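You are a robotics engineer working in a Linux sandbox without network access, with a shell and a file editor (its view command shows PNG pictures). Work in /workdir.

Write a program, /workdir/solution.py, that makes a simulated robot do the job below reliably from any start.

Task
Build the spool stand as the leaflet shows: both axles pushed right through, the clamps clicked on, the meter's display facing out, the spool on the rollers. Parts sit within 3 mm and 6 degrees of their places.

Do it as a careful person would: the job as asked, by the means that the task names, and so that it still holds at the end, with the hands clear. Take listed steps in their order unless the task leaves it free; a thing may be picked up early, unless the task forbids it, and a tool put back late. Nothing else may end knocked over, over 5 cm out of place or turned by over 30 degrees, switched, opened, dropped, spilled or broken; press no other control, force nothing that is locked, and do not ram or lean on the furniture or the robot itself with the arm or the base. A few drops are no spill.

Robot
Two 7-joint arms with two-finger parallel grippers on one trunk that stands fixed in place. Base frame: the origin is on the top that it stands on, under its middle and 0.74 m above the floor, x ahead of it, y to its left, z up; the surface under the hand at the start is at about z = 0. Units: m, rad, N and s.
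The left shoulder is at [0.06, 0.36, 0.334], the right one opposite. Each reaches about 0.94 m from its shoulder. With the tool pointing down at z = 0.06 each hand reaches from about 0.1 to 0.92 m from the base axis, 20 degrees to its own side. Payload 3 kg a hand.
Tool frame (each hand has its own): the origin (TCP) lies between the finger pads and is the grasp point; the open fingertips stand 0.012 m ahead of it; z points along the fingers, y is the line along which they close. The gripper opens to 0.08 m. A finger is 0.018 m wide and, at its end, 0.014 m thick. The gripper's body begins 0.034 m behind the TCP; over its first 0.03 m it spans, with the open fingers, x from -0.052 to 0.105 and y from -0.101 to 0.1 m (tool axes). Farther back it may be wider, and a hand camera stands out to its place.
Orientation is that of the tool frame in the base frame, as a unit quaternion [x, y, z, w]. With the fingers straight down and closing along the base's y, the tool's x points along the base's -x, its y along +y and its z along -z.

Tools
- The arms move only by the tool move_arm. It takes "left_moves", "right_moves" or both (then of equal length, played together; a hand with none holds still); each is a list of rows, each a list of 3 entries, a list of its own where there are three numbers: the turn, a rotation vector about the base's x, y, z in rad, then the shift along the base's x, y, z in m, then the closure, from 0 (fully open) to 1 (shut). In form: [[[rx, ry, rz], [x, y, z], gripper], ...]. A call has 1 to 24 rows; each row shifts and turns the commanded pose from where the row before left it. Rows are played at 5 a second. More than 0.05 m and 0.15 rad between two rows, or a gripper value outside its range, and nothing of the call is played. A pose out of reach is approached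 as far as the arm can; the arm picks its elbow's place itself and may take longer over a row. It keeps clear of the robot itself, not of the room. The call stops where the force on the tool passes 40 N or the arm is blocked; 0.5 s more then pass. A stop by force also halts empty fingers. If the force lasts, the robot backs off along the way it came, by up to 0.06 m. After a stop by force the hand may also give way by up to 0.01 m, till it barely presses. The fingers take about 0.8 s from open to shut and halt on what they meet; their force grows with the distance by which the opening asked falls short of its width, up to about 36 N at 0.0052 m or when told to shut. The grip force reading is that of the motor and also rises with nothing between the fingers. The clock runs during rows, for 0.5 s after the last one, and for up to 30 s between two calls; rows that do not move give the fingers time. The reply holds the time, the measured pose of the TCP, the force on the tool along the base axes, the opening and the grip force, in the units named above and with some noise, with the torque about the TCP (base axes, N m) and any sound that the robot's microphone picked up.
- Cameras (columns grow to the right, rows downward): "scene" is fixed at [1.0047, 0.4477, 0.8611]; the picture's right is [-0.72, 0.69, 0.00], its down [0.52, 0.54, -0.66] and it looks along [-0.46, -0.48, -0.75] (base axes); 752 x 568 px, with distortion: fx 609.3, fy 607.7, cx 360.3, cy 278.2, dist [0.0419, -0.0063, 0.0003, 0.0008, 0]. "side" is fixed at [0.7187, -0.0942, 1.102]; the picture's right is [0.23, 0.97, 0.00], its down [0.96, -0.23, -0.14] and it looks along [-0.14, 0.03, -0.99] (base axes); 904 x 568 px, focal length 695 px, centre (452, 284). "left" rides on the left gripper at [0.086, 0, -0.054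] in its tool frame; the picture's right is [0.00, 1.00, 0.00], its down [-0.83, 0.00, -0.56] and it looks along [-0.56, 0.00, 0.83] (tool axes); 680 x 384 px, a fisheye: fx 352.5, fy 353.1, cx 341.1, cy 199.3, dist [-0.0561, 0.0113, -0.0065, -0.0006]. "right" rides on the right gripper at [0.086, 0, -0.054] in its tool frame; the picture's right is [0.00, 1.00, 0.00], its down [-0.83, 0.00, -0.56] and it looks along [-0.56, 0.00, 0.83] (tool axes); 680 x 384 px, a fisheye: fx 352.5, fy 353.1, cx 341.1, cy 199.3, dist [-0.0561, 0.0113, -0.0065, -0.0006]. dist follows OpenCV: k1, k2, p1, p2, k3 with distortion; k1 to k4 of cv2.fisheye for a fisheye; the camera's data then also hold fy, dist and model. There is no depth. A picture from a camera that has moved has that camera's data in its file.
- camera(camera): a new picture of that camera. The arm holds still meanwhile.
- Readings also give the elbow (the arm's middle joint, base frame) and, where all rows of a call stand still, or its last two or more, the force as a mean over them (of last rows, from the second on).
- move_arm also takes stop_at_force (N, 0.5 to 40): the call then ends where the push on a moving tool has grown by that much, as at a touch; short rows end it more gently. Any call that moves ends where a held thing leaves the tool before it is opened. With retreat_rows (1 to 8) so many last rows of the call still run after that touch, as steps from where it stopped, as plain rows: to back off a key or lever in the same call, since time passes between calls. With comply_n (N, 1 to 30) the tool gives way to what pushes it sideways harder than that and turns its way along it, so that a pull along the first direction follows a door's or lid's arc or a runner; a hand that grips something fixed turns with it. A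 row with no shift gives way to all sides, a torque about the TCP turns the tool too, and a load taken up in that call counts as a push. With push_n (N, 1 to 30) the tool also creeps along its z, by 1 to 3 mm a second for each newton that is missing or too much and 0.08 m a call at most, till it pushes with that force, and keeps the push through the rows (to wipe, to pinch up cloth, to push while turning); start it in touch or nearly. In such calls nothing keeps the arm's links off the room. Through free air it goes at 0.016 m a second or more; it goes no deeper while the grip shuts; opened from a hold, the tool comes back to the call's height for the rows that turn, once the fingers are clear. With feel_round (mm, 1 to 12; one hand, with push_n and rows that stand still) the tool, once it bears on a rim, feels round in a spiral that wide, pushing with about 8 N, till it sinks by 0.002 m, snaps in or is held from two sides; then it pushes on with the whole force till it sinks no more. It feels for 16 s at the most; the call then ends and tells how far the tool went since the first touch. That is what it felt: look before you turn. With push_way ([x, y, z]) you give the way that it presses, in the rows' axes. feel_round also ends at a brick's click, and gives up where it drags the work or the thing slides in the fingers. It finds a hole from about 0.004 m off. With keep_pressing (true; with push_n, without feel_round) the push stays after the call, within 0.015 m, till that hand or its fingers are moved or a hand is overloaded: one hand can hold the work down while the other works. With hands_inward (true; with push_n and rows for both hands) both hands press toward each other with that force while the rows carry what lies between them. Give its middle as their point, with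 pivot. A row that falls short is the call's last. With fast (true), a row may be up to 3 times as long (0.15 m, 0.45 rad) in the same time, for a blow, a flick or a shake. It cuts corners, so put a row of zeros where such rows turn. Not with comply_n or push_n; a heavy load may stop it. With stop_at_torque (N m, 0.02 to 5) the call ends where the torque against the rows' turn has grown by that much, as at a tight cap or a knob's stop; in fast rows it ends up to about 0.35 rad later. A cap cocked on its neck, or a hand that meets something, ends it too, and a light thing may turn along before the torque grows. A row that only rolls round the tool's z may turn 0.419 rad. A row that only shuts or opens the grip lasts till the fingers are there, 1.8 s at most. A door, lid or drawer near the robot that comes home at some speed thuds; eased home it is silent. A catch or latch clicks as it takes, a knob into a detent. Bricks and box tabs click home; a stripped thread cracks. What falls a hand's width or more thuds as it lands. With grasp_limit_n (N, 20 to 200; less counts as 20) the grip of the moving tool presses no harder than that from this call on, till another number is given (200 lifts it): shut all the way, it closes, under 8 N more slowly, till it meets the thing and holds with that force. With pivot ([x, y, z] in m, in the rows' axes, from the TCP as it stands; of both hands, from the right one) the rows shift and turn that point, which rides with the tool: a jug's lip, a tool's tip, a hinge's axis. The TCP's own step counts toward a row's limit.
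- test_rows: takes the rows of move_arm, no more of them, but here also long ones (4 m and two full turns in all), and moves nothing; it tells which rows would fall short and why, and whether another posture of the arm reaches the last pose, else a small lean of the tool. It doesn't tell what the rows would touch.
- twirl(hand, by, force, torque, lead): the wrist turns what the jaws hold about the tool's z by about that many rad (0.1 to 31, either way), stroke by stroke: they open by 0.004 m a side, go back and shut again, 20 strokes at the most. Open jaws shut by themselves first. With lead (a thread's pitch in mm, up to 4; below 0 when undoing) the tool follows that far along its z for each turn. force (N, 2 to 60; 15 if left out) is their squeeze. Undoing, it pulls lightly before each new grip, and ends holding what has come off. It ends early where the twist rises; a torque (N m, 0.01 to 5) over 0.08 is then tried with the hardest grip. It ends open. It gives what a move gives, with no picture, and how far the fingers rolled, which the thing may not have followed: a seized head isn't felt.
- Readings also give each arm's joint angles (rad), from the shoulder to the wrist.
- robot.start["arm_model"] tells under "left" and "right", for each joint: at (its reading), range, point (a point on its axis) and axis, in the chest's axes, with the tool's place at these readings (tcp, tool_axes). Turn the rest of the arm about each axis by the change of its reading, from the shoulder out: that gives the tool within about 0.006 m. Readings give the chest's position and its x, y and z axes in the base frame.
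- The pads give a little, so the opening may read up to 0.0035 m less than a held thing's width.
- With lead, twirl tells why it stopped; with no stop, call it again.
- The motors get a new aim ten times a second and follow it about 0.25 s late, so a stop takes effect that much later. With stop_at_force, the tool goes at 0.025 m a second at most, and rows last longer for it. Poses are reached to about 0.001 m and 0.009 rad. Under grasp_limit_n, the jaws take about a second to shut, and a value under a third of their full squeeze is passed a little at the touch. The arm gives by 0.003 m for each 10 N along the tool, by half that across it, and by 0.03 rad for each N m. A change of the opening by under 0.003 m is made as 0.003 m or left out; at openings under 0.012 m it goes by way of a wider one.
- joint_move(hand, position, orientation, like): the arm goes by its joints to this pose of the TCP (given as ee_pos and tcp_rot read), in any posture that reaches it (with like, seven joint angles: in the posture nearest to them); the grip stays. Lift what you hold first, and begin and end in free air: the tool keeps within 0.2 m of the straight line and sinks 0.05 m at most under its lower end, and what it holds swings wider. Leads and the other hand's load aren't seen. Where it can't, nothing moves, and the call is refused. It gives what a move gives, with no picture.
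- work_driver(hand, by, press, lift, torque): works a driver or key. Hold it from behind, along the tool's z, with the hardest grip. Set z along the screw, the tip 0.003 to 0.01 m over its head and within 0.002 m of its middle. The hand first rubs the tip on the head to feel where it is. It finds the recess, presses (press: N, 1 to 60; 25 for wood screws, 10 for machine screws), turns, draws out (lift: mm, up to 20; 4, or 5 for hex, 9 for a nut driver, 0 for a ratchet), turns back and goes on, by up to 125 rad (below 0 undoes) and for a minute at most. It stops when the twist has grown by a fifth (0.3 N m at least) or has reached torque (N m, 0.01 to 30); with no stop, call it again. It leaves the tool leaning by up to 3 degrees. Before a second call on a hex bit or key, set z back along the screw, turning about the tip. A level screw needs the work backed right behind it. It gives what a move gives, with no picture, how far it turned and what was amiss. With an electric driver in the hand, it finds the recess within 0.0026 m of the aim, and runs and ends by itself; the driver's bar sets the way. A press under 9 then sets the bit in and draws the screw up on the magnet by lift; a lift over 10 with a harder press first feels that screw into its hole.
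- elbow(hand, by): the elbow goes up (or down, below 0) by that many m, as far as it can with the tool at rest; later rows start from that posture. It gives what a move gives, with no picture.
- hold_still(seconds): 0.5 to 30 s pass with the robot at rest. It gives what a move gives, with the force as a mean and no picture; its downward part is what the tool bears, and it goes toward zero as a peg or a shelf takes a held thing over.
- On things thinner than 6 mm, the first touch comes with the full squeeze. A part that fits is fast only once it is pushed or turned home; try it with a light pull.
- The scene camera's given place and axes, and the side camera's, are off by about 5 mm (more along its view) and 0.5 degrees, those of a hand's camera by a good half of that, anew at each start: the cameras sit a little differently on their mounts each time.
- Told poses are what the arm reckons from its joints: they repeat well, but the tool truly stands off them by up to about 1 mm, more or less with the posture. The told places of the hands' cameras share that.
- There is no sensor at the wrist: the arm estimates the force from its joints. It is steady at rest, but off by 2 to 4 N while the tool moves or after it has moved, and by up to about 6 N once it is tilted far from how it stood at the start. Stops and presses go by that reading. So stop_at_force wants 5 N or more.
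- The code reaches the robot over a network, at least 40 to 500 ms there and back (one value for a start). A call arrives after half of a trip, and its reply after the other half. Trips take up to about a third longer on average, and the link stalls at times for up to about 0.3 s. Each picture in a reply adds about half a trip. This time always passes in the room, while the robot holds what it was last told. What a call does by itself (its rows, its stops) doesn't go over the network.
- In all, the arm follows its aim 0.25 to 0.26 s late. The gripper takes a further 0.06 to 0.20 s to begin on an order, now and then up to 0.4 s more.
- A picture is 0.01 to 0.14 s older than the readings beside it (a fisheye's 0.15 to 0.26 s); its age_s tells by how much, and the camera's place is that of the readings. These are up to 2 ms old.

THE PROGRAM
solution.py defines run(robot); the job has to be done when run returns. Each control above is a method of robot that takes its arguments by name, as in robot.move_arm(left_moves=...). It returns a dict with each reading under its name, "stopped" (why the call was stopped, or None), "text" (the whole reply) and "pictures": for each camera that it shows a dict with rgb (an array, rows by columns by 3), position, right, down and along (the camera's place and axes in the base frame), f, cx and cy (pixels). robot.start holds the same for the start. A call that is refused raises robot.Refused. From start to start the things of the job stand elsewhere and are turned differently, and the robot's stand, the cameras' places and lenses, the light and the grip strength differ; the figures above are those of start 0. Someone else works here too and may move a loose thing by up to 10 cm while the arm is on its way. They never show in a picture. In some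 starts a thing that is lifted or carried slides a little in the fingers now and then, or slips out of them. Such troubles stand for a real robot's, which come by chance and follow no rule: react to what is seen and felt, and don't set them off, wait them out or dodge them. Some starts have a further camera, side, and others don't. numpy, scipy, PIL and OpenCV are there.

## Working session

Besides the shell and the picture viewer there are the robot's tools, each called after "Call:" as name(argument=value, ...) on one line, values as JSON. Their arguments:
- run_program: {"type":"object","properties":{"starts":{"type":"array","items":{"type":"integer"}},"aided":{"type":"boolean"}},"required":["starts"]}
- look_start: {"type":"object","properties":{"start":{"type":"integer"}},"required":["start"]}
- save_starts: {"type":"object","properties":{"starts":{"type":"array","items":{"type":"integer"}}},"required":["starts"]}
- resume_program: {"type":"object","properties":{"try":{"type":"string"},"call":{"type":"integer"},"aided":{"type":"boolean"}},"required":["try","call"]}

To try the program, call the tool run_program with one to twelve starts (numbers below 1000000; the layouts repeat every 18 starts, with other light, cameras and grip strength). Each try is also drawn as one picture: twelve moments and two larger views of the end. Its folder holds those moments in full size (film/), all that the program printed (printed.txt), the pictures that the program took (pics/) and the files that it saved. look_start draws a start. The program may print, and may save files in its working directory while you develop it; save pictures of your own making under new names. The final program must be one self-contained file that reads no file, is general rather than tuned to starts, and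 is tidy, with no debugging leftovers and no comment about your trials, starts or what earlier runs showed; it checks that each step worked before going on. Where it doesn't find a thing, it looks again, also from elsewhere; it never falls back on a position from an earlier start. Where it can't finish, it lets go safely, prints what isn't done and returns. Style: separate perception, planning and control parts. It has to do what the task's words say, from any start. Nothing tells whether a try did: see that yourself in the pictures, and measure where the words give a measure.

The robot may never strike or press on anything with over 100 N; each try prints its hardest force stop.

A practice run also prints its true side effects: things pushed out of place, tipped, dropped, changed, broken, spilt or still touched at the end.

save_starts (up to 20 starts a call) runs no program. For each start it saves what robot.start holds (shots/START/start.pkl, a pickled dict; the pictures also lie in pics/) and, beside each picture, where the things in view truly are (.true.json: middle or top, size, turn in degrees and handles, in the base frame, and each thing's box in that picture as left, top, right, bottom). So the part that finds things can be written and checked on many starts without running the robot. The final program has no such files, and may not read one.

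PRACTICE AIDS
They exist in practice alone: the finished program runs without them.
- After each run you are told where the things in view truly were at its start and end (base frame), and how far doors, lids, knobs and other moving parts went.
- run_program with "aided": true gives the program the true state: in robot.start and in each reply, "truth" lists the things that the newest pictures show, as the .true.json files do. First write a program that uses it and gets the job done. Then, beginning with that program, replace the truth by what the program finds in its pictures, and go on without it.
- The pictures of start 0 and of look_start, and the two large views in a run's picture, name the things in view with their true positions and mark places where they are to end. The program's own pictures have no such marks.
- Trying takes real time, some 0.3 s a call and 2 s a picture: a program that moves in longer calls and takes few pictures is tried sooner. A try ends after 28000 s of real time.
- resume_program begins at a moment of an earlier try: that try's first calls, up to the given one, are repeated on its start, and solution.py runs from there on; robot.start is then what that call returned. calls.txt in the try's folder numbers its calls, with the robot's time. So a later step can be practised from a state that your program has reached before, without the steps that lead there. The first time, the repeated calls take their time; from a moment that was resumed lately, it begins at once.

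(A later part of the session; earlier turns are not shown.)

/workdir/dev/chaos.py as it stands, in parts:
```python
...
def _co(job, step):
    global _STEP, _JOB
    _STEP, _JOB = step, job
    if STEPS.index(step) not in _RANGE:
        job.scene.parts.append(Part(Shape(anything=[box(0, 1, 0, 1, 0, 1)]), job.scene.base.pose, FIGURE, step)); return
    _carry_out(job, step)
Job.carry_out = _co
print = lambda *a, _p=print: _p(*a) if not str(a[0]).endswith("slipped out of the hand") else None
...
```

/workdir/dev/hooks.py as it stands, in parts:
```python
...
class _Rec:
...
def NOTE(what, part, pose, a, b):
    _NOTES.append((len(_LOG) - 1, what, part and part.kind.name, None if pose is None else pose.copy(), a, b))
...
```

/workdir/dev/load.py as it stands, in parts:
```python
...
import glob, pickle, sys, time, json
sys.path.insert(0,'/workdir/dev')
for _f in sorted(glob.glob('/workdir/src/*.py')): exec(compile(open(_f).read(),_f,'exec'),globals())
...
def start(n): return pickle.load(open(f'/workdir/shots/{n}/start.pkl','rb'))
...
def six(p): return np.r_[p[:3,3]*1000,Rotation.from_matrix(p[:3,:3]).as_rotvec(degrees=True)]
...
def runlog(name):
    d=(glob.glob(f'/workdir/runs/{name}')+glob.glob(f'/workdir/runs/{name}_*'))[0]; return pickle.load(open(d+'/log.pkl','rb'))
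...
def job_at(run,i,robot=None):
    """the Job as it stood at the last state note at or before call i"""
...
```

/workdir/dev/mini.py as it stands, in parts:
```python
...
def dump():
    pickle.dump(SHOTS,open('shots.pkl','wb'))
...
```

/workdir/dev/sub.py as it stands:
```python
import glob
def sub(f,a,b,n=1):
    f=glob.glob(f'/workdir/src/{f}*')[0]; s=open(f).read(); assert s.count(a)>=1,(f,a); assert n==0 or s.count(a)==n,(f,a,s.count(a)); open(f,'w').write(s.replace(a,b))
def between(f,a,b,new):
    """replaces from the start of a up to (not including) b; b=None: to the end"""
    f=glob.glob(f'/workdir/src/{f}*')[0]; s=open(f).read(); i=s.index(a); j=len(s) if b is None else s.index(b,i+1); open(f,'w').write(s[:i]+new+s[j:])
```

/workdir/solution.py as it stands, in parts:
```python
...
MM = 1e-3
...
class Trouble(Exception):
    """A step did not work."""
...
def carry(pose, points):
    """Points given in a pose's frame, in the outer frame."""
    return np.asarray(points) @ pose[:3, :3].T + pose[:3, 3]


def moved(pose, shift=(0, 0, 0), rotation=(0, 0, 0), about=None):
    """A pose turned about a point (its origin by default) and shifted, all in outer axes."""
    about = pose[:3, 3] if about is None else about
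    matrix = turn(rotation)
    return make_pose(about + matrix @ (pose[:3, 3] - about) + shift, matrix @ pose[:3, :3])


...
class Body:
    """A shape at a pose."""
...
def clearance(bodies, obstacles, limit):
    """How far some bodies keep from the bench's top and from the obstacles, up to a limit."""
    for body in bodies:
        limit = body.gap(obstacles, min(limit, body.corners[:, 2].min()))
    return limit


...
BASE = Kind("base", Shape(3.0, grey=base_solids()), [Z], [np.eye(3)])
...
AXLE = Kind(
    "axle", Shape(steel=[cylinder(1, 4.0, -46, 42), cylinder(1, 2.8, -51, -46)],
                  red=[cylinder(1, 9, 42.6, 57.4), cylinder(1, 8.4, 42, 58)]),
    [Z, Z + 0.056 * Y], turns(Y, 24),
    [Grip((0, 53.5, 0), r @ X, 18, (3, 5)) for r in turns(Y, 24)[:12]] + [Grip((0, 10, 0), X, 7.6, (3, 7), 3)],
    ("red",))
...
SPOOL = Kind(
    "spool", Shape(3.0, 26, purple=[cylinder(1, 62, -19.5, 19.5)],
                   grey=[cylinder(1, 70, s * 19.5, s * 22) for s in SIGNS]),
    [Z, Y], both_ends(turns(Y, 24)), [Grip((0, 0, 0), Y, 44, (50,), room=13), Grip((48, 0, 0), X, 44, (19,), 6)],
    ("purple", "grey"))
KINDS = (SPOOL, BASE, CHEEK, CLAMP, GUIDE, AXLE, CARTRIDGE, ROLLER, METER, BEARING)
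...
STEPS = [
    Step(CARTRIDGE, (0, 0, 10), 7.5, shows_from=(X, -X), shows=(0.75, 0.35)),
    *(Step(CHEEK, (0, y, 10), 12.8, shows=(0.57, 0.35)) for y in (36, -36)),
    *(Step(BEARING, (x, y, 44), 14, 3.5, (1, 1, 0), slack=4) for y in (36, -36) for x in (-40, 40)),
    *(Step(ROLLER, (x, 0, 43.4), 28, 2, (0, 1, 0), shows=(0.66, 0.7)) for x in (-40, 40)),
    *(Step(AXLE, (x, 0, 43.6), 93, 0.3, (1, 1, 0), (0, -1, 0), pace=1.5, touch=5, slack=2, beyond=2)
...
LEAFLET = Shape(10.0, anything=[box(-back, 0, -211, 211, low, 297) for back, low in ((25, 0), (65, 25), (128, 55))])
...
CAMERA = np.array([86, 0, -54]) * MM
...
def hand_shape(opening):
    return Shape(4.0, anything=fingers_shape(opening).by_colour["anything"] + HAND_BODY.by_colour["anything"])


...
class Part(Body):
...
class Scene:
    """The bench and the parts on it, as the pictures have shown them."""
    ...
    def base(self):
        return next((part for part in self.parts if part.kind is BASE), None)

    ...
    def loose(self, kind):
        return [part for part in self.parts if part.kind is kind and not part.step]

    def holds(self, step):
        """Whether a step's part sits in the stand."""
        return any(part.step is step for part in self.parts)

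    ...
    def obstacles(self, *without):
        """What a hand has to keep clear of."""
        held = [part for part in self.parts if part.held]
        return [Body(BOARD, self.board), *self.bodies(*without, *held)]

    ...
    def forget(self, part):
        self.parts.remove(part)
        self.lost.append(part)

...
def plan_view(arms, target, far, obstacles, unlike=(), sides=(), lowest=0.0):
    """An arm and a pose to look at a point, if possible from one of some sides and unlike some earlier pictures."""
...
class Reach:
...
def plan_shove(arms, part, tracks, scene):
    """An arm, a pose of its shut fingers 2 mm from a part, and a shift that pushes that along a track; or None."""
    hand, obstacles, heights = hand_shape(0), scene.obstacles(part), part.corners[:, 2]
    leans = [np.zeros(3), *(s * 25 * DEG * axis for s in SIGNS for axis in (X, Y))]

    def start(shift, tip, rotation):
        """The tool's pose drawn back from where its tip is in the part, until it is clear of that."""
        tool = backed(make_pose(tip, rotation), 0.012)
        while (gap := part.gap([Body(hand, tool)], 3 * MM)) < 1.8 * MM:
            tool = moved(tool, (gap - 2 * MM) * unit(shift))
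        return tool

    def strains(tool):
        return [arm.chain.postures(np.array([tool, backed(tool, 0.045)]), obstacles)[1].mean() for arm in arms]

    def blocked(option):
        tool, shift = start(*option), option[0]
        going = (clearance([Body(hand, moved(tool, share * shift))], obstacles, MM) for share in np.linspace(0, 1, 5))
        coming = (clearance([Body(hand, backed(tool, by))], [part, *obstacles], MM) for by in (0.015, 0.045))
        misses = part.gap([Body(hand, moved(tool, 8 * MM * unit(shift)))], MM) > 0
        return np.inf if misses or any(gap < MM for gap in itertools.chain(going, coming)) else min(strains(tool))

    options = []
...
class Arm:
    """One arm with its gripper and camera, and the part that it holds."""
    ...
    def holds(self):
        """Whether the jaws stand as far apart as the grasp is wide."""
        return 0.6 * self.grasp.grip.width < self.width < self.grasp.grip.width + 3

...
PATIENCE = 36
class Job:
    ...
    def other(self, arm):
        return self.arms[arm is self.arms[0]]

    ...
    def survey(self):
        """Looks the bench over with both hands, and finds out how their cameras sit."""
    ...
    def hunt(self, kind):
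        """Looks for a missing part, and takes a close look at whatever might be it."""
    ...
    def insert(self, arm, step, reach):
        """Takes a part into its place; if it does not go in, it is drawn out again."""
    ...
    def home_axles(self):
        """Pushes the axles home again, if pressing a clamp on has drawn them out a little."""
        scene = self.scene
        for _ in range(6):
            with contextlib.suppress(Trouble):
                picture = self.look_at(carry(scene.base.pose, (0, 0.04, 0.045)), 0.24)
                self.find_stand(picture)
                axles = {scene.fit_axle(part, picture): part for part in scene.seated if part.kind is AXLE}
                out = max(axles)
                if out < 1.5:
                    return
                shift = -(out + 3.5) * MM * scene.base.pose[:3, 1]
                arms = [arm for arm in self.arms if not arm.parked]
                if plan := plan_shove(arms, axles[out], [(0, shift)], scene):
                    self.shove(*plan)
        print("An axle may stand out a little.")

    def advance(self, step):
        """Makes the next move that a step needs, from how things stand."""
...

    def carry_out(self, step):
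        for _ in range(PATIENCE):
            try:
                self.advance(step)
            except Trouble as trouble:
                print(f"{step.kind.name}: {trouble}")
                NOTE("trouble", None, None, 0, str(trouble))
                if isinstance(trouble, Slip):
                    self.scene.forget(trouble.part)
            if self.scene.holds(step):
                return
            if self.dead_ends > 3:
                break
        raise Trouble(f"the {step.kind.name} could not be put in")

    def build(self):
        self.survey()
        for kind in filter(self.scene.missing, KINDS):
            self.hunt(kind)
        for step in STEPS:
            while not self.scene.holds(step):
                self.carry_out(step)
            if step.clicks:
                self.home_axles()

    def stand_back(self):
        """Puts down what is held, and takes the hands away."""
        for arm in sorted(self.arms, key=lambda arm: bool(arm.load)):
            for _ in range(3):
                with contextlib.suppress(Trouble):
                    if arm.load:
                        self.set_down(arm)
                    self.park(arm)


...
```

```bash
cd /workdir; export OMP_NUM_THREADS=1; cat > /tmp/e6.py <<'E'
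import sys; sys.path.insert(0,'/workdir/dev')
from sub import *
between('90','    def carry_out','    def stand_back','''    def carry_out(self, step):
        """Makes moves until a step's part sits in its place; gives how many that took."""
        moves = 0
        while not self.scene.holds(step):
            if moves == PATIENCE or self.dead_ends > 3:
                raise Trouble(f"the {step.kind.name} could not be put in")
            moves += 1
            try:
                self.advance(step)
            except Trouble as trouble:
                print(f"{step.kind.name}: {trouble}")
                NOTE("trouble", None, None, 0, str(trouble))
                if isinstance(trouble, Slip):
                    self.scene.forget(trouble.part)
        return moves

    def build(self):
        self.survey()
        for kind in filter(self.scene.missing, KINDS):
            self.hunt(kind)
        for step in STEPS:
            eventful = self.carry_out(step) > 2
            if step.clicks or eventful and any(part.step.clicks for part in self.scene.seated):
                self.home_axles()

''')
sub('90','''        """Pushes the axles home again, if pressing a clamp on has drawn them out a little."""''','''        """Pushes the axles home again, if the work on the stand has drawn them out a little."""''')
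sub('90','''carry(scene.base.pose, (0, 0.04, 0.045)), 0.24)''','''carry(scene.base.pose, (0, 0.05, 0.045)), 0.24 if scene.loose(SPOOL) else 0.28)''')
sub('70','''        return np.inf if misses or any(gap < MM for gap in itertools.chain(going, coming)) else min(strains(tool))
''','''        if misses or any(gap < MM for gap in itertools.chain(going, coming)):
            return np.inf
        return min(strains(tool)) + 5 * (clearance([Body(hand, moved(tool, shift))], spools, 0.015) < 0.015)
''')
sub('70','''    leans = [np.zeros(3), *(s''','''    spools = [other for other in scene.parts if other.kind is SPOOL and other is not part]
    leans = [np.zeros(3), *(s''')
E
python /tmp/e6.py; sed -i 's/^    _carry_out(job, step)/    return _carry_out(job, step)/' dev/chaos.py; grep -n "def clearance" -A4 src/10*; cat > dev/probe4.py <<'E'


def run(robot):
    import pickle
    np.set_printoptions(precision=2, suppress=True)
    st = pickle.loads(bytes.fromhex(_STATE)); K = {k.name: k for k in (*KINDS, BASE)}
    robot.start.setdefault("arm_model", st["arm_model"])
    robot = _Rec(robot)
    job = Job.__new__(Job); job.robot = robot; job.arms = [Arm(robot, s) for s in ("left", "right")]
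    s = job.scene = Scene.__new__(Scene); s.board = st["board"]; s.leaflet = [Body(LEAFLET, p) for p in st["leaflet"]]; s.lost = []; s.refuted = []
    s.parts = [Part(K[k].shape, p, K[k], None if sp is None else STEPS[sp], h, d) for k, p, sp, h, d in st["parts"]]
    for a, (r, aim, op, m, ld, g) in zip(job.arms, st["arms"]): a.mount, a.opening = m, op
    job.home_axles(); job.stand_back()
    print([(n[0], n[1], n[4], n[5]) for n in _NOTES if n[1] in ("axle", "shove")])
    pickle.dump((_LOG, _NOTES), open("log.pkl", "wb"))
E
python - <<'E'
import sys; sys.path.insert(0,'/workdir/dev')
from load import *
log,notes=runlog('046_start48'); st=[n[5] for n in notes if n[1]=='state'][-1]; st['arm_model']=log[0][2]['arm_model']
open('/tmp/state.py','w').write('\n_STATE = %r\n'%pickle.dumps(st).hex()); print(len(log))
job,_=job_at('046_start48',1395); s=job.scene
arm,pose=plan_view(job.arms,carry(s.base.pose,(0,0.05,0.045)),0.28,s.obstacles()); print(arm.side,six(pose),carry(pose,CAMERA))
for ax in [p for p in s.seated if p.kind is AXLE]:
    t=time.time(); p=plan_shove([arm],ax,[(0,-6*MM*s.base.pose[:3,1])],s); sp=[q for q in s.seated if q.kind is SPOOL]
    print(p and (six(p[1]),clearance([Body(hand_shape(0),moved(p[1],p[2]))],sp,0.1)),time.time()-t)
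E
cat src/*.py dev/hooks.py /tmp/state.py dev/probe4.py > solution.py; python -m py_compile solution.py
```

```text
254:def clearance(bodies, obstacles, limit):
255-    """How far some bodies keep from the bench's top and from the obstacles, up to a limit."""
256-    for body in bodies:
257-        limit = body.gap(obstacles, min(limit, body.corners[:, 2].min()))
258-    return limit
1396
left [ 539.05   62.68  247.81   40.27 -150.31    8.93] [0.49 0.04 0.33]
(array([459.42,  63.83,  59.19, 113.31, 113.56, -25.12]), np.float64(0.015629051006520015)) 1.3038833141326904
(array([539.89,  63.4 ,  59.06, 113.31, 113.56, -25.12]), np.float64(0.015015947919686466)) 1.2831072807312012
```

```bash
cd /workdir && ls && wc -l src/* && cat dev/build.sh && ls runs | tail -20
```

```text
__pycache__
dev
pics
runs
shots
solution.py
src
start0
   258 src/10_geometry.py
   236 src/20_kit.py
   130 src/30_camera.py
   226 src/40_search.py
   403 src/50_scene.py
   105 src/60_kinematics.py
   448 src/70_planning.py
   179 src/80_control.py
   489 src/90_job.py
  2474 total
#!/bin/bash
# build.sh [final]  : concatenates src/*.py (+ dev hooks unless 'final') into solution.py
cd /workdir
if [ "$1" = final ]; then cat src/*.py | grep -v '^ *NOTE' > solution.py
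else cat src/*.py dev/hooks.py ${1:+dev/$1} > solution.py; fi
python -m py_compile solution.py && wc -l solution.py
042_start38
042_start40
042_start42
042_start45
042_start49
042_start83
043_start38
044_start49
045_start208
045_start209
045_start210
045_start211
045_start38
045_start49
046_start210
046_start37
046_start45
046_start48
046_start49
046_start87
```

Call:
resume_program(try="046_start48", call=1395)

```text
start 48: the program crashed; ended at 2686 s after 20 calls; force stops 0; side effects: none; picture: runs/047_start48/film.png
truly, at the start (base frame, m): side cheek middle [0.55, -0.405, 0.027], turned 90.0 degrees; side cheek middle [0.55, -0.343, 0.027], turned 90.0 degrees; red bearing middle [0.589, -0.265, 0.019], turned 0.0 degrees; red bearing middle [0.589, -0.205, 0.019], turned 0.0 degrees; red bearing middle [0.519, -0.265, 0.019], turned 0.0 degrees; red bearing middle [0.519, -0.205, 0.019], turned 0.0 degrees; flanged roller middle [0.429, -0.235, 0.026], turned 0.0 degrees; knobbed axle middle [0.594, 0.222, 0.021], turned 0.0 degrees; flanged roller middle [0.359, -0.235, 0.026], turned 0.0 degrees; knobbed axle middle [0.534, 0.222, 0.021], turned 0.0 degrees; desiccant cartridge middle [0.57, -0.135, 0.022], turned 90.0 degrees; humidity meter middle [0.527, 0.487, 0.016], turned -168.0 degrees; filament guide middle [0.42, -0.135, 0.048], turned 90.0 degrees; sample spool middle [0.41, 0.32, 0.08], turned -149.0 degrees; bearing clamp middle [0.395, -0.405, 0.022], turned 90.0 degrees; bearing clamp middle [0.395, -0.343, 0.022], turned 90.0 degrees
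truly, at the end (base frame, m): side cheek middle [0.5, -0.046, 0.036], turned 90.0 degrees; side cheek middle [0.5, 0.026, 0.037], turned 90.0 degrees; red bearing middle [0.54, -0.046, 0.052], turned 0.0 degrees; red bearing middle [0.54, 0.025, 0.052], turned 9.0 degrees; red bearing middle [0.459, -0.046, 0.052], turned -1.0 degrees; red bearing middle [0.459, 0.025, 0.052], turned 5.0 degrees; flanged roller middle [0.459, -0.011, 0.051], turned 0.0 degrees; knobbed axle middle [0.54, -0.003, 0.051], turned 176.0 degrees; flanged roller middle [0.54, -0.011, 0.051], turned 0.0 degrees; knobbed axle middle [0.459, -0.007, 0.051], turned 1.0 degrees; desiccant cartridge middle [0.5, -0.01, 0.032], turned 90.0 degrees; humidity meter middle [0.583, -0.01, 0.034], turned 90.0 degrees; filament guide middle [0.415, -0.01, 0.058], turned 90.0 degrees; sample spool middle [0.5, -0.01, 0.122], turned -180.0 degrees; bearing clamp middle [0.5, -0.046, 0.058], turned 90.0 degrees; bearing clamp middle [0.5, 0.025, 0.058], turned 90.0 degrees
Traceback (most recent call last):
  File "solution.py", line 2532, in run
    print([(n[0], n[1], n[4], n[5]) for n in _NOTES if n[1] in ("axle", "shove")])
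    ~~~~~^^^^^^^^^^^^^^^^^^^^^^^^^^^^^^^^^^^^^^^^^^^^^^^^^^^^^^^^^^^^^^^^^^^^^^^^^
  File "solution.py", line 2510, in print
    if a not in _SAID: _p(*a)
       ^^^^^^^^^^^^^^
TypeError: unhashable type: 'list'
```

```bash
cd /workdir && cat src/90_job.py
```

```text
# ---------------------------------------------------------------------------------------------
# The job
# ---------------------------------------------------------------------------------------------

# Where on the board the hands look to see all of the bench.
SURVEY = [(-0.09, 0.05), (0.08, 0.17), (-0.09, 0.29), (0.08, 0.41),
          (0.08, -0.41), (-0.09, -0.29), (0.08, -0.17), (-0.09, -0.05)]
# By how many mm a part is set off its reckoned way, try after try, after each look; then it is gripped anew.
NUDGES = np.array([[(0, 0), (0, 1.2), (0, -1.2), (1.2, 0), (-1.2, 0)],
                   [(0, 0), (1.3, 1.3), (-1.3, -1.3), (1.3, -1.3), (-1.3, 1.3)]])
# How high over the bench a hand travels: with a load, which may slip, and without one.
LOW, HIGH = 0.028, 0.15
# How much further than as a rule a hand is cleared away when the other one needs the room.
FURTHER = np.array([0.16, 0, 0.12])
# How many moves a step may take before the job is given up.
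PATIENCE = 36


class Job:
    def __init__(self, robot):
        self.robot = robot
        self.arms = [Arm(robot, side) for side in ("left", "right")]
        self.scene = Scene([Picture(data) for data in robot.start["pictures"].values()])
        self.vain_hunts = dict.fromkeys(KINDS, 0)
        self.shoves = {kind: [] for kind in KINDS}
        self.dead_ends = 0

    def other(self, arm):
        return self.arms[arm is self.arms[0]]

    def mind_elbow(self, arm, poses):
        """Swings an elbow as far as the way through some poses asks for."""
        postures = plan_swing(arm, poses, self.scene.wall) if poses else []
        if postures is None:
            raise Blocked(f"the {arm.side} arm would graze the wall")
        arm.swing_elbow(postures)

    def go(self, arm, goal, floor=LOW, wait=2, onward=()):
        """Takes a hand to a pose over whatever is in the way, if it could then go on through some more poses.

        If it is hindered, it backs off toward the middle, and the other hand makes room if that was in the way.
        """
        arm.aim, obstacles = arm.pose, self.scene.obstacles()
        postures, strains = arm.chain.postures(goal[None], obstacles)
        if not np.isfinite(strains[0]):
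            raise Trouble(f"the {arm.side} arm can't reach there")
        route = plan_route(arm, goal, postures[0], obstacles, floor)
        try:
            self.mind_elbow(arm, [*route, *onward])
            arm.rehearse([*route, *onward])
            arm.play(route, wait=wait)
            if abs(arm.joints[2]) > abs(postures[0, 2]) + 0.3:
                arm.raise_elbow()
            self.mind_elbow(arm, onward)
        except Blocked:
            arm.chain.jams.append(postures[0])
            if arm.crowded and self.other(arm).parked:
                self.park(self.other(arm), far=True)
            arm.shift(0.05 * unit(carry(self.scene.board, 0.4 * Z) - arm.aim[:3, 3]), step=0.02)
            raise

    def park(self, arm, far=False):
        """Clears a hand away to its own side."""
        if far or not arm.parked:
            arm.parked, place = False, np.add((0.48, 0.42 if arm.side == "left" else -0.40, 0.33), far * FURTHER)
            self.go(arm, make_pose(place, DOWN), HIGH, wait=0)
            arm.parked = True

    # Looking

    def look_at(self, target, far, arms=None, **wishes):
        """A picture of a point from above, by an empty hand."""
        arms = [arm for arm in arms or self.arms if not arm.load]
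        arm, pose = plan_view(arms, target, far, self.scene.obstacles(), **wishes)
        self.park(self.other(arm))
        self.go(arm, pose, HIGH)
        return arm.look()

    def survey(self):
        """Looks the bench over with both hands, and finds out how their cameras sit."""
        first = self.robot.start["pictures"]
        shots = {arm: [(first[arm.side], tool_at_start(self.robot, arm.side))] for arm in self.arms}
        for x, y in SURVEY:
            target = carry(self.scene.board, (x, y, 0))
            for arm in self.arms[::1 if y > 0 else -1]:
                with contextlib.suppress(Trouble):
                    _, pose = plan_view([arm], target, 0.41, self.scene.obstacles(), lowest=0.28)
                    self.park(self.other(arm))
                    arm.opening = WIDEST
                    self.go(arm, pose, HIGH)
                    shots[arm].append((arm.photograph(), arm.pose))
                    break
        pictures = []
        for arm in self.arms:
            arm.mount = find_mount(shots[arm])
            NOTE("mount", None, arm.mount, 0, arm.side)
            pictures += [Picture(data, arm.mount, [Body(fingers_shape(WIDEST), tool)]) for data, tool in shots[arm][1:]]
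        self.scene.search_all(pictures)
        return pictures

    def look_round(self, place, far, count):
        """Pictures of a place from different sides."""
        pictures = []
        with contextlib.suppress(Trouble):
            for _ in range(count):
                pictures.append(self.look_at(place, far, unlike=pictures))
        return pictures

    def overviews(self, kind):
        """Ever more pictures of where such parts were last, and then of the whole bench; each time with how many
        places in them are worth a closer look."""
        for part in [part for part in self.scene.lost if part.kind is kind][:-3:-1]:
            pictures = []
            for sides in np.outer(SIGNS, self.scene.board[:3, 1]), np.outer(SIGNS, self.scene.board[:3, 0]):
                for side in sides:
                    with contextlib.suppress(Trouble):
                        pictures.append(self.look_at(part.middle * (1, 1, 0) + 0.03 * Z, 0.33, sides=[side]))
                yield pictures, 2
        yield self.survey(), 5

    def hunt(self, kind):
        """Looks for a missing part, and takes a close look at whatever might be it."""
        scene, missing, seen = self.scene, self.scene.missing(kind), []
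        for pictures, count in self.overviews(kind):
            places = likely_places(kind, scene.views(pictures), scene.board, count + len(seen)) if pictures else []
            places = [place for place in places if all(np.linalg.norm(place - other) > 0.025 for other in seen)]
            for place in places[:count]:
                if scene.missing(kind) == missing:
                    seen.append(place)
                    scene.search(kind, self.look_round(place, 0.2 + kind.shape.radius, 3), place)
            if scene.missing(kind) < missing:
                return
        self.vain_hunts[kind] += 1

    def find_stand(self, picture):
        """Finds the stand in a picture or, if it has moved out of that, in pictures from elsewhere."""
        scene = self.scene
        if not scene.follow_stand([picture]):
            if not scene.search_stand([picture]):
                scene.search_stand(self.look_round(scene.base.middle, 0.35, 2))
            raise Trouble("the stand is not where it was")

    def see_display(self, meter, picture):
        """Looks at both faces of the meter, as far as they can be seen, until its display shows."""
        orient_meter(meter, picture, self.scene.bodies(meter))
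        for facing in (meter.pose[:3, 0], -meter.pose[:3, 0]):
            if not meter.display_seen and abs(facing[2]) < 0.7:
                picture = self.look_at(meter.middle, 0.22, sides=[facing])
                self.scene.confirm(meter, [picture], 3)
                orient_meter(meter, picture, self.scene.bodies(meter))

    def show_display(self, arm):
        """Holds the meter up before the other hand's camera, to see which way round it is."""
        meter, viewer = arm.load, self.other(arm)
        for side, spin in itertools.product((1, -1), turns(X, 4)):
            view = view_pose(METER.shape.middle, 0.2, spin @ turn(swing(SIGHT, -side * X)))
            meeting = plan_meeting(arm, arm.grasp, viewer, Grasp(view, None), meter.shape, self.scene)
            if meeting is not None and not meter.display_seen:
                self.go(arm, meeting @ arm.grasp.pose)
                self.measure_grasp(arm, arm.look())
                self.come_up(viewer, meeting @ view)
                picture, hand = viewer.look(), arm.bodies(arm.pose)[:1]
                meter.pose, found = fit_edges(meter, [picture], hand, (4, 1.5, 4, 1, 3, 1), arm.pose)
                NOTE("shown", meter, meter.pose, found, 0)
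                if found > 0.4:
                    orient_meter(meter, picture, hand)
                    arm.grasp = Grasp(invert(meter.pose) @ arm.pose, arm.grasp.grip)
                self.draw_away(viewer)
        if not meter.display_seen:
            raise Trouble("the meter's display is not to be seen")

    def inspect(self, part, step, picture=None):
        """Takes a part as seated if pictures from two sides show it so, and tells whether they do.

        One of them is enough if the first is given, by the hand that has put the part there.
        """
        scene, placed = self.scene, bool(picture)
        pictures, sides = [picture] * placed, [scene.base.pose[:3, :3] @ side for side in step.shows_from]
        for count in range(2):
            if count == len(pictures):
                middle = carry(scene.seat(step), part.shape.middle)
                pictures.append(self.look_at(middle, 0.2 + part.shape.radius, unlike=pictures, sides=sides))
            self.find_stand(pictures[count])
            sits = scene.fit_seated(part, step, pictures[count], 1.5 if placed else 5) and self.is_fast(step)
            if sits == placed:
                break
        if sits:
            scene.put(part, step)
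        return sits

    # Handling

    def plan_pick(self, part, step):
        """The reach to pick a part up with: for a step, to seat it at once or else to get it into another grasp."""
        picks = pick_reaches(self.arms, part, self.scene)
        if part.kind is not step.kind:
            return easiest(picks)
        seats = seat_reaches(self.arms, part, step, self.scene)
        if not seats:
            return None
        return (plan_direct(picks, seats) or len(part.rests) < 3 and plan_by_board(picks, seats, part, self.scene)
                or (plan_handover(picks, seats, part.shape, self.scene) or [easiest(picks)])[0])

    def look_over(self, part, step):
        """A picture of a part from the side on which a jaw will touch it, if that can be told."""
        far, picture = 0.22 + part.shape.radius, None
        if reach := self.plan_pick(part, step):
            with contextlib.suppress(Trouble):
                sides = np.outer(SIGNS, reach.tool[:3, 1])
                picture = self.look_at(part.middle, far, [reach.arm], sides=sides, lowest=HIGH)
        picture = picture or self.look_at(part.middle, far, lowest=HIGH)
        self.scene.confirm(part, [picture], 4)
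        part.pose = squared(part.kind, part.pose, self.scene.board)
        return picture

    def fetch(self, step):
        """Picks up the nearest part for a step, or else whatever lies in the way of that."""
        scene, seat = self.scene, self.scene.seat(step)
        may_sit = self.vain_hunts[step.kind] or any(distance(part.pose, seat) < 0.08 for part in scene.lost[-1:])
        if scene.missing(step.kind) and may_sit and self.inspect(Part(step.kind.shape, seat, step.kind), step):
            return
        if scene.missing(step.kind) and self.vain_hunts[step.kind] < (1 if scene.loose(step.kind) else 3):
            self.hunt(step.kind)
        if not scene.loose(step.kind):
            raise Trouble(f"no {step.kind.name} is to be seen")
        part = min(scene.loose(step.kind), key=lambda part: distance(part.pose, seat))
        if not self.pick_up(part, step):
            other = in_the_way(self.arms, part, step, scene)
            if not (other and self.pick_up(other, step)):
                self.dislodge(part)

    def shove(self, arm, tool, shift):
        """Takes shut fingers to a pose, and pushes what is in front of them by a shift."""
        NOTE("shove", None, None, 0, (tool, shift))
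        self.park(self.other(arm))
        arm.opening = 0
        self.go(arm, backed(tool, 0.045), HIGH if arm.parked else LOW, onward=[tool, moved(tool, shift)])
        if arm.play([tool], step=0.004, wait=1, touch=8):
            arm.shift(shift, step=np.linalg.norm(shift) / 8, wait=1, touch=6)
            arm.shift(-2 * MM * unit(shift))
        arm.shift(-0.045 * arm.aim[:3, 2], step=0.012)

    def dislodge(self, part):
        """Pushes a part that can't be gripped a little way into the open, where it has to be found again."""
        tried = self.shoves[part.kind]
        plan = plan_shove(self.arms, part, open_tracks(part, self.scene, tried), self.scene)
        if plan:
            tried.append(plan[2])
            self.shove(*plan)
        self.scene.forget(part)
        if not plan:
            self.dead_ends += 1
            raise Trouble(f"there is no way to get at the {part.kind.name}")

    def pick_up(self, part, step):
        """Picks a part up, unless it turns out to sit in one of its places; tells whether there was a way."""
        scene, overview = self.scene, self.look_over(part, step)
        if part.kind is step.kind is METER:
            self.see_display(part, overview)
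        for other in self.open_steps(part.kind):
            if scene.in_place(part, other) and self.is_fast(other):
                scene.put(part, other)
                return True
        reach = self.plan_pick(part, step)
        if not reach:
            return False
        arm, planned = reach.arm, part.pose
        self.park(self.other(arm))
        arm.opening = reach.opening
        self.go(arm, backed(reach.tool, 0.045), HIGH if arm.parked else LOW,
                onward=[reach.tool, moved(reach.tool, scene.way_out(part))])
        scene.confirm(part, [overview, arm.look()], 2.5)
        if distance(planned, part.pose) > 8 * MM:
            raise Trouble(f"the {part.kind.name} has moved")
        way_out = scene.way_out(part)
        arm.take(part, reach.grasp, reach.site.twist)
        arm.shift(way_out, step=0.008)
        return True

    def set_down(self, arm, seats=None, clear_of=()):
        """Lowers the load on to the board and lets it go, if there is a place for it; tells whether there was."""
        reach = plan_rest(arm, arm.load, arm.grasp, self.scene, seats, clear_of)
        if reach:
            self.go(arm, moved(reach.tool, 0.03 * Z), onward=[reach.tool])
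            arm.shift(-0.018 * Z, step=0.01)
            arm.shift(-0.015 * Z, step=1.5 * MM, touch=6)
            arm.load.rests += (arm.load.middle,)
            arm.let_go(reach.opening)
        return bool(reach)

    def lay_aside(self, arm, step):
        """Puts the load down, if it can where it is not in the way of the axles or of the part that a step needs."""
        scene = self.scene
        wanted = [part for part in scene.loose(step.kind) if arm.load.kind is not step.kind]
        rooms = [Body(ELBOW_ROOM, make_pose(part.middle * (1, 1, 0))) for part in wanted]
        lanes = [Body(LANE, scene.base.pose)] * bool(scene.loose(AXLE))
        if not (self.set_down(arm, clear_of=rooms + lanes) or self.set_down(arm, clear_of=lanes)):
            raise Trouble("there is no place to put it down")

    def regrip(self, arm, step):
        """Gets the load out of a grasp that does not serve: by way of the board, or of the other hand."""
        seats = seat_reaches(self.arms, arm.load, step, self.scene)
        if not (len(arm.load.rests) < 3 and self.set_down(arm, seats) or self.hand_over(arm, seats)):
            self.lay_aside(arm, step)

    def come_up(self, arm, goal):
        """Brings a hand to the other one, along its fingers."""
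        self.go(arm, backed(goal, 0.075), HIGH, wait=0)
        arm.play([goal], step=0.02, wait=2)

    def draw_away(self, arm):
        arm.shift(-0.075 * arm.aim[:3, 2], step=0.03)
        self.park(arm)

    def hand_over(self, giver, seats):
        """Passes a part to the other hand, if that one can take it in a way to seat it; tells whether it could."""
        part, taker = giver.load, self.other(giver)
        plan = plan_handover([Reach(giver, giver.grasp, giver.pose, 0.0, None)], seats, part.shape, self.scene)
        if not plan:
            return False
        _, reach, meeting = plan
        self.go(giver, meeting @ giver.grasp.pose)
        if self.measure_grasp(giver, giver.look()) > 2.5 * MM:
            raise Trouble(f"the {part.kind.name} has slid in the hand")
        taker.opening = opening_for(reach.grasp.grip.width, 6)
        self.come_up(taker, backed(part.pose @ reach.grasp.pose, 0.045))
        try:
            part.pose, _ = fit_edges(part, [taker.look()], giver.bodies(giver.pose)[:1], (2, 2, 2, 1, 1, 1))
            NOTE("hand", part, part.pose, _, 0)
            taker.take(part, reach.grasp)
        except Trouble:
            self.draw_away(taker)
            raise
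        giver.load = None
        giver.let_go(opening_for(giver.grasp.grip.width, 6))
        self.draw_away(giver)
        return True

    def measure_grasp(self, arm, picture):
        """Finds a hand's load in its own picture; gives how far that is from where it was thought to be."""
        part, before = arm.load, arm.load.corners
        self.scene.fit_load(part, picture, arm.pose)
        arm.grasp = Grasp(invert(part.pose) @ arm.pose, arm.grasp.grip)
        return np.linalg.norm(part.corners - before, axis=1).max()

    def take_bearings(self, arm):
        """Finds the stand and the hand's load in one picture."""
        picture = arm.look()
        self.find_stand(picture)
        self.measure_grasp(arm, picture)

    def line_up(self, arm, step):
        """Holds a part over its place; gives the reach that seats it, or None if the hand's grasp has none."""
        for count in range(5):
            reach = plan_seat(arm, step, self.scene)
            view = reach and moved(reach.tool, step.rise * Z)
            if not reach or count and distance(view, arm.pose) < 8 * MM and angle(view, arm.pose) < 5 * DEG:
                return reach
            self.go(arm, view)
            self.take_bearings(arm)
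        arm.misses += 1
        raise Trouble(f"the {step.kind.name} does not stay put in the hand")

    def insert(self, arm, step, reach):
        """Takes a part into its place; if it does not go in, it is drawn out again."""
        part, axes = arm.load, self.scene.base.pose[:3, :3]
        way = axes @ step.way
        entry = moved(reach.tool, -way * (step.depth - step.drop + 2) * MM)
        over = moved(entry, (arm.aim - entry)[2, 3] * Z)
        arm.play([over, moved(entry, -way * 3 * MM)], step=0.02, wait=1)
        for nudge in NUDGES[arm.misses] @ (axes[:, 0], np.cross(way, axes[:, 0])) * MM:
            arm.settle(moved(entry, nudge), way, 0.6 * MM)
            outside = arm.aim
            arrived = arm.push(reach.tool, way, step)
            if arrived and self.followed(arm, step):
                if step.clicks:
                    arm.press()
                if self.is_fast(step):
                    return self.release(arm, step, reach.opening)
            arm.play([outside], step=0.008, wait=1)
            if arrived:
                break
        arm.misses += 1
        arm.play([over], step=0.02)
        raise Trouble(f"the {part.kind.name} did not go in")

    def followed(self, arm, step):
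        """Whether a part has gone into its place with the hand, and has not been pushed back between the pads."""
        picture = arm.look()
        self.scene.follow_stand([picture])
        self.scene.fit_load(arm.load, picture, arm.pose)
        return self.scene.in_place(arm.load, step, step.drop + step.slack / 2)

    def is_fast(self, step):
        """Whether a step's click has been heard, if it needs one."""
        heard = sum(arm.snaps for arm in self.arms)
        return not step.clicks or heard > sum(part.step.clicks for part in self.scene.seated)

    def release(self, arm, step, opening):
        """Lets a part go in its place, and sees that it sits there."""
        part = arm.load
        arm.let_go(opening)
        if not self.inspect(part, step, arm.look()):
            raise Trouble(f"the {part.kind.name} does not sit in its place")

    def home_axles(self):
        """Pushes the axles home again, if the work on the stand has drawn them out a little."""
        scene = self.scene
        for _ in range(6):
            with contextlib.suppress(Trouble):
                picture = self.look_at(carry(scene.base.pose, (0, 0.05, 0.045)), 0.24 if scene.loose(SPOOL) else 0.28)
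                self.find_stand(picture)
                axles = {scene.fit_axle(part, picture): part for part in scene.seated if part.kind is AXLE}
                out = max(axles)
                if out < 1.5:
                    return
                shift = -(out + 3.5) * MM * scene.base.pose[:3, 1]
                arms = [arm for arm in self.arms if not arm.parked]
                if plan := plan_shove(arms, axles[out], [(0, shift)], scene):
                    self.shove(*plan)
        print("An axle may stand out a little.")

    def advance(self, step):
        """Makes the next move that a step needs, from how things stand."""
        arm = next((arm for arm in self.arms if arm.load), None)
        if arm:
            self.park(self.other(arm))
        if not self.scene.base:
            self.hunt(BASE)
        elif not arm:
            self.fetch(step)
        elif arm.load.kind is not step.kind:
            self.lay_aside(arm, step)
        elif not arm.load.oriented:
            self.show_display(arm)
        elif arm.misses < len(NUDGES) and (reach := self.line_up(arm, step)):
            self.insert(arm, step, reach)
        else:
            self.regrip(arm, step)

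    def open_steps(self, kind):
        return [step for step in STEPS if step.kind is kind and not self.scene.holds(step)]

    def carry_out(self, step):
        """Makes moves until a step's part sits in its place; gives how many that took."""
        moves = 0
        while not self.scene.holds(step):
            if moves == PATIENCE or self.dead_ends > 3:
                raise Trouble(f"the {step.kind.name} could not be put in")
            moves += 1
            try:
                self.advance(step)
            except Trouble as trouble:
                print(f"{step.kind.name}: {trouble}")
                NOTE("trouble", None, None, 0, str(trouble))
                if isinstance(trouble, Slip):
                    self.scene.forget(trouble.part)
        return moves

    def build(self):
        self.survey()
        for kind in filter(self.scene.missing, KINDS):
            self.hunt(kind)
        for step in STEPS:
            eventful = self.carry_out(step) > 2
            if step.clicks or eventful and any(part.step.clicks for part in self.scene.seated):
                self.home_axles()

    def stand_back(self):
        """Puts down what is held, and takes the hands away."""
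        for arm in sorted(self.arms, key=lambda arm: bool(arm.load)):
            for _ in range(3):
                with contextlib.suppress(Trouble):
                    if arm.load:
                        self.set_down(arm)
                    self.park(arm)


def run(robot):
    job = Job(robot)
    try:
        job.build()
    except Trouble as trouble:
        undone = ", ".join(step.kind.name for step in STEPS if not job.scene.holds(step))
        print(f"Stopped: {trouble}. Not done: {undone}.")
    finally:
        job.stand_back()
```

```bash
cd /workdir && ls runs/047_start48 && cat runs/047_start48/printed.txt | head -30; tail -22 runs/047_start48/calls.txt | cut -c1-260; cat dev/probe4.py; cat /tmp/state.py | cut -c1-200 | head
```

```text
calls.txt
film
film.png
pics
printed.txt
solution.py
Traceback (most recent call last):
  File "solution.py", line 2532, in run
    print([(n[0], n[1], n[4], n[5]) for n in _NOTES if n[1] in ("axle", "shove")])
    ~~~~~^^^^^^^^^^^^^^^^^^^^^^^^^^^^^^^^^^^^^^^^^^^^^^^^^^^^^^^^^^^^^^^^^^^^^^^^^
  File "solution.py", line 2510, in print
    if a not in _SAID: _p(*a)
       ^^^^^^^^^^^^^^
TypeError: unhashable type: 'list'
1394 2647.4 s test_rows
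1395 2651.6 s move_arm
1396 2651.8 s test_rows
1397 2652.5 s move_arm
1398 2652.7 s test_rows
1399 2656.8 s move_arm
1400 2656.9 s camera
1401 2658.5 s test_rows
1402 2663.2 s move_arm
1403 2664.1 s elbow
1404 2667.3 s move_arm
1405 2669.7 s move_arm
1406 2670.4 s move_arm
1407 2671.8 s move_arm
1408 2672.0 s test_rows
1409 2676.3 s move_arm
1410 2676.5 s test_rows
1411 2681.0 s move_arm
1412 2681.9 s elbow
1413 2682.0 s camera
1414 2682.3 s test_rows
1415 2686.4 s move_arm


def run(robot):
    import pickle
    np.set_printoptions(precision=2, suppress=True)
    st = pickle.loads(bytes.fromhex(_STATE)); K = {k.name: k for k in (*KINDS, BASE)}
    robot.start.setdefault("arm_model", st["arm_model"])
    robot = _Rec(robot)
    job = Job.__new__(Job); job.robot = robot; job.arms = [Arm(robot, s) for s in ("left", "right")]
    s = job.scene = Scene.__new__(Scene); s.board = st["board"]; s.leaflet = [Body(LEAFLET, p) for p in st["leaflet"]]; s.lost = []; s.refuted = []
    s.parts = [Part(K[k].shape, p, K[k], None if sp is None else STEPS[sp], h, d) for k, p, sp, h, d in st["parts"]]
    for a, (r, aim, op, m, ld, g) in zip(job.arms, st["arms"]): a.mount, a.opening = m, op
    job.home_axles(); job.stand_back()
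    print([(n[0], n[1], n[4], n[5]) for n in _NOTES if n[1] in ("axle", "shove")])
    pickle.dump((_LOG, _NOTES), open("log.pkl", "wb"))

_STATE = '8004956e1a0000000000007d94288c05626f617264948c166e756d70792e5f636f72652e6d756c74696172726179948c0c5f7265636f6e7374727563749493948c056e756d7079948c076e6461727261799493944b00859443016294879452
```

```bash
cd /workdir && grep -n "def fit_axle" -A22 src/50_scene.py; grep -n "def plan_shove" -A32 src/70_planning.py; cat dev/hooks.py
```

```text
383:    def fit_axle(self, axle, picture):
384-        """Fits a seated axle anew; gives by how many mm it stands out."""
385-        seat = self.seat(axle.step)
386-        spread = (0.7, 2, 0.3, 0.1, 0.1, 0.3)
387-        pose, found = fit_edges(Body(axle.shape, seat), [picture], self.bodies(axle), spread, seat)
388-        axle.pose = pose if found > 0.5 else seat
389-        NOTE("axle", axle, axle.pose, found, self.misfit(axle, axle.step))
390-        return self.misfit(axle, axle.step)[0]
391-
392-    def fit_seated(self, part, step, picture, spread):
393-        """Whether a picture shows a part in its place: a meter with its display out, a roller darker than the base."""
394-        others = self.bodies(part)
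395-        part.pose = nearest_alike(part.kind, self.seat(step), part.pose)
396-        part.pose, found = fit_edges(part, [picture], others, (1.5, 1.5, 2, spread, spread, spread))
397-        part.display_seen = part.kind is METER and display_contrast(part.pose, picture, others) > 0.3
398-        colours = agreement(part, self.views([picture], part))
399-        NOTE("seated", part, part.pose, found, (colours, part.display_seen))
400-        if part.kind is ROLLER:
401-            if brightness(part, picture, others) > 0.6 * brightness(self.base, picture, self.seated):
402-                return False
403-        return found > step.shows[0] and colours > step.shows[1] and self.in_place(part, step)
266:def plan_shove(arms, part, tracks, scene):
267-    """An arm, a pose of its shut fingers 2 mm from a part, and a shift that pushes that along a track; or None."""
268-    hand, obstacles, heights = hand_shape(0), scene.obstacles(part), part.corners[:, 2]
269-    spools = [other for other in scene.parts if other.kind is SPOOL and other is not part]
270-    leans = [np.zeros(3), *(s * 25 * DEG * axis for s in SIGNS for axis in (X, Y))]
271-
272-    def start(shift, tip, rotation):
273-        """The tool's pose drawn back from where its tip is in the part, until it is clear of that."""
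274-        tool = backed(make_pose(tip, rotation), 0.012)
275-        while (gap := part.gap([Body(hand, tool)], 3 * MM)) < 1.8 * MM:
276-            tool = moved(tool, (gap - 2 * MM) * unit(shift))
277-        return tool
278-
279-    def strains(tool):
280-        return [arm.chain.postures(np.array([tool, backed(tool, 0.045)]), obstacles)[1].mean() for arm in arms]
281-
282-    def blocked(option):
283-        tool, shift = start(*option), option[0]
284-        going = (clearance([Body(hand, moved(tool, share * shift))], obstacles, MM) for share in np.linspace(0, 1, 5))
285-        coming = (clearance([Body(hand, backed(tool, by))], [part, *obstacles], MM) for by in (0.015, 0.045))
286-        misses = part.gap([Body(hand, moved(tool, 8 * MM * unit(shift)))], MM) > 0
287-        if misses or any(gap < MM for gap in itertools.chain(going, coming)):
288-            return np.inf
289-        return min(strains(tool)) + 5 * (clearance([Body(hand, moved(tool, shift))], spools, 0.015) < 0.015)
290-
291-    options = []
292-    for (cost, shift), aside, share in itertools.product(tracks, (0, -0.6, 0.6), (0.3, 0.7)):
293-        tip = part.middle + aside * part.shape.radius * np.cross(Z, unit(shift))
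294-        tip[2] = heights.min() + share * np.ptp(heights)
295-        facing = turn(np.arctan2(shift[1], shift[0]) * Z)
296-        options += [(cost + abs(aside) + share + np.linalg.norm(lean), (shift, tip, facing @ yaw @ turn(lean) @ DOWN))
297-                    for yaw in turns(Z, 4) for lean in leans]
298-    if option := cheapest(options, blocked):


# ---- development hooks (not part of the final program)
import pickle as _pk, traceback as _tb, time as _tm
_LOG = []; _NOTES = []
def _pack(r):
    r = dict(r)
    r["pictures"] = {k: dict(v, rgb=cv2.imencode(".png", np.asarray(v["rgb"]), [cv2.IMWRITE_PNG_COMPRESSION, 1])[1]) for k, v in (r.get("pictures") or {}).items()}
    return r
class _Rec:
    def __init__(s, robot):
        s._r = robot; s.start = robot.start; s.Refused = robot.Refused; _LOG.append(("start", {}, _pack(robot.start)))
    def __getattr__(s, n):
        def f(**k):
            r = getattr(s._r, n)(**k); _LOG.append((n, k, _pack(r))); return r
        return f
def NOTE(what, part, pose, a, b):
    _NOTES.append((len(_LOG) - 1, what, part and part.kind.name, None if pose is None else pose.copy(), a, b))
_run = run
def run(robot):
    t = _tm.process_time()
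    try: _run(_Rec(robot))
    except Exception: print(_tb.format_exc()[-900:])
    finally:
        _pk.dump((_LOG, _NOTES), open("log.pkl", "wb"))
        print("calls", len(_LOG) - 1, "pics", sum(c[0] == "camera" for c in _LOG), "cpu %.0f" % (_tm.process_time() - t))
_work_on = Job.advance
def _state(job):
    s = job.scene
    return dict(board=s.board, leaflet=[b.pose for b in s.leaflet], parked=[a.parked for a in job.arms],
                parts=[(p.kind.name, p.pose.copy(), p.step and STEPS.index(p.step), p.held, p.display_seen) for p in s.parts],
                arms=[({k: v for k, v in a.reply.items() if k.startswith(a.side)}, a.aim, a.opening, a.mount, a.load and s.parts.index(a.load),
                       a.load and (a.grasp.pose, next(i for i, g in enumerate(a.load.kind.grips) if g is a.grasp.grip))) for a in job.arms])
_BEGAN = {}; _SAID = set()
def print(*a, _p=print):
    if a not in _SAID: _p(*a)
    _SAID.add(a)
def _w(job, step):
    if len(_LOG) - _BEGAN.setdefault(step, len(_LOG)) > 420: raise Exception("dev: too many calls in step %d" % STEPS.index(step))
    try: _work_on(job, step)
    finally: _NOTES.append((len(_LOG) - 1, "state", None, None, STEPS.index(step), _state(job)))
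Job.advance = _w
```

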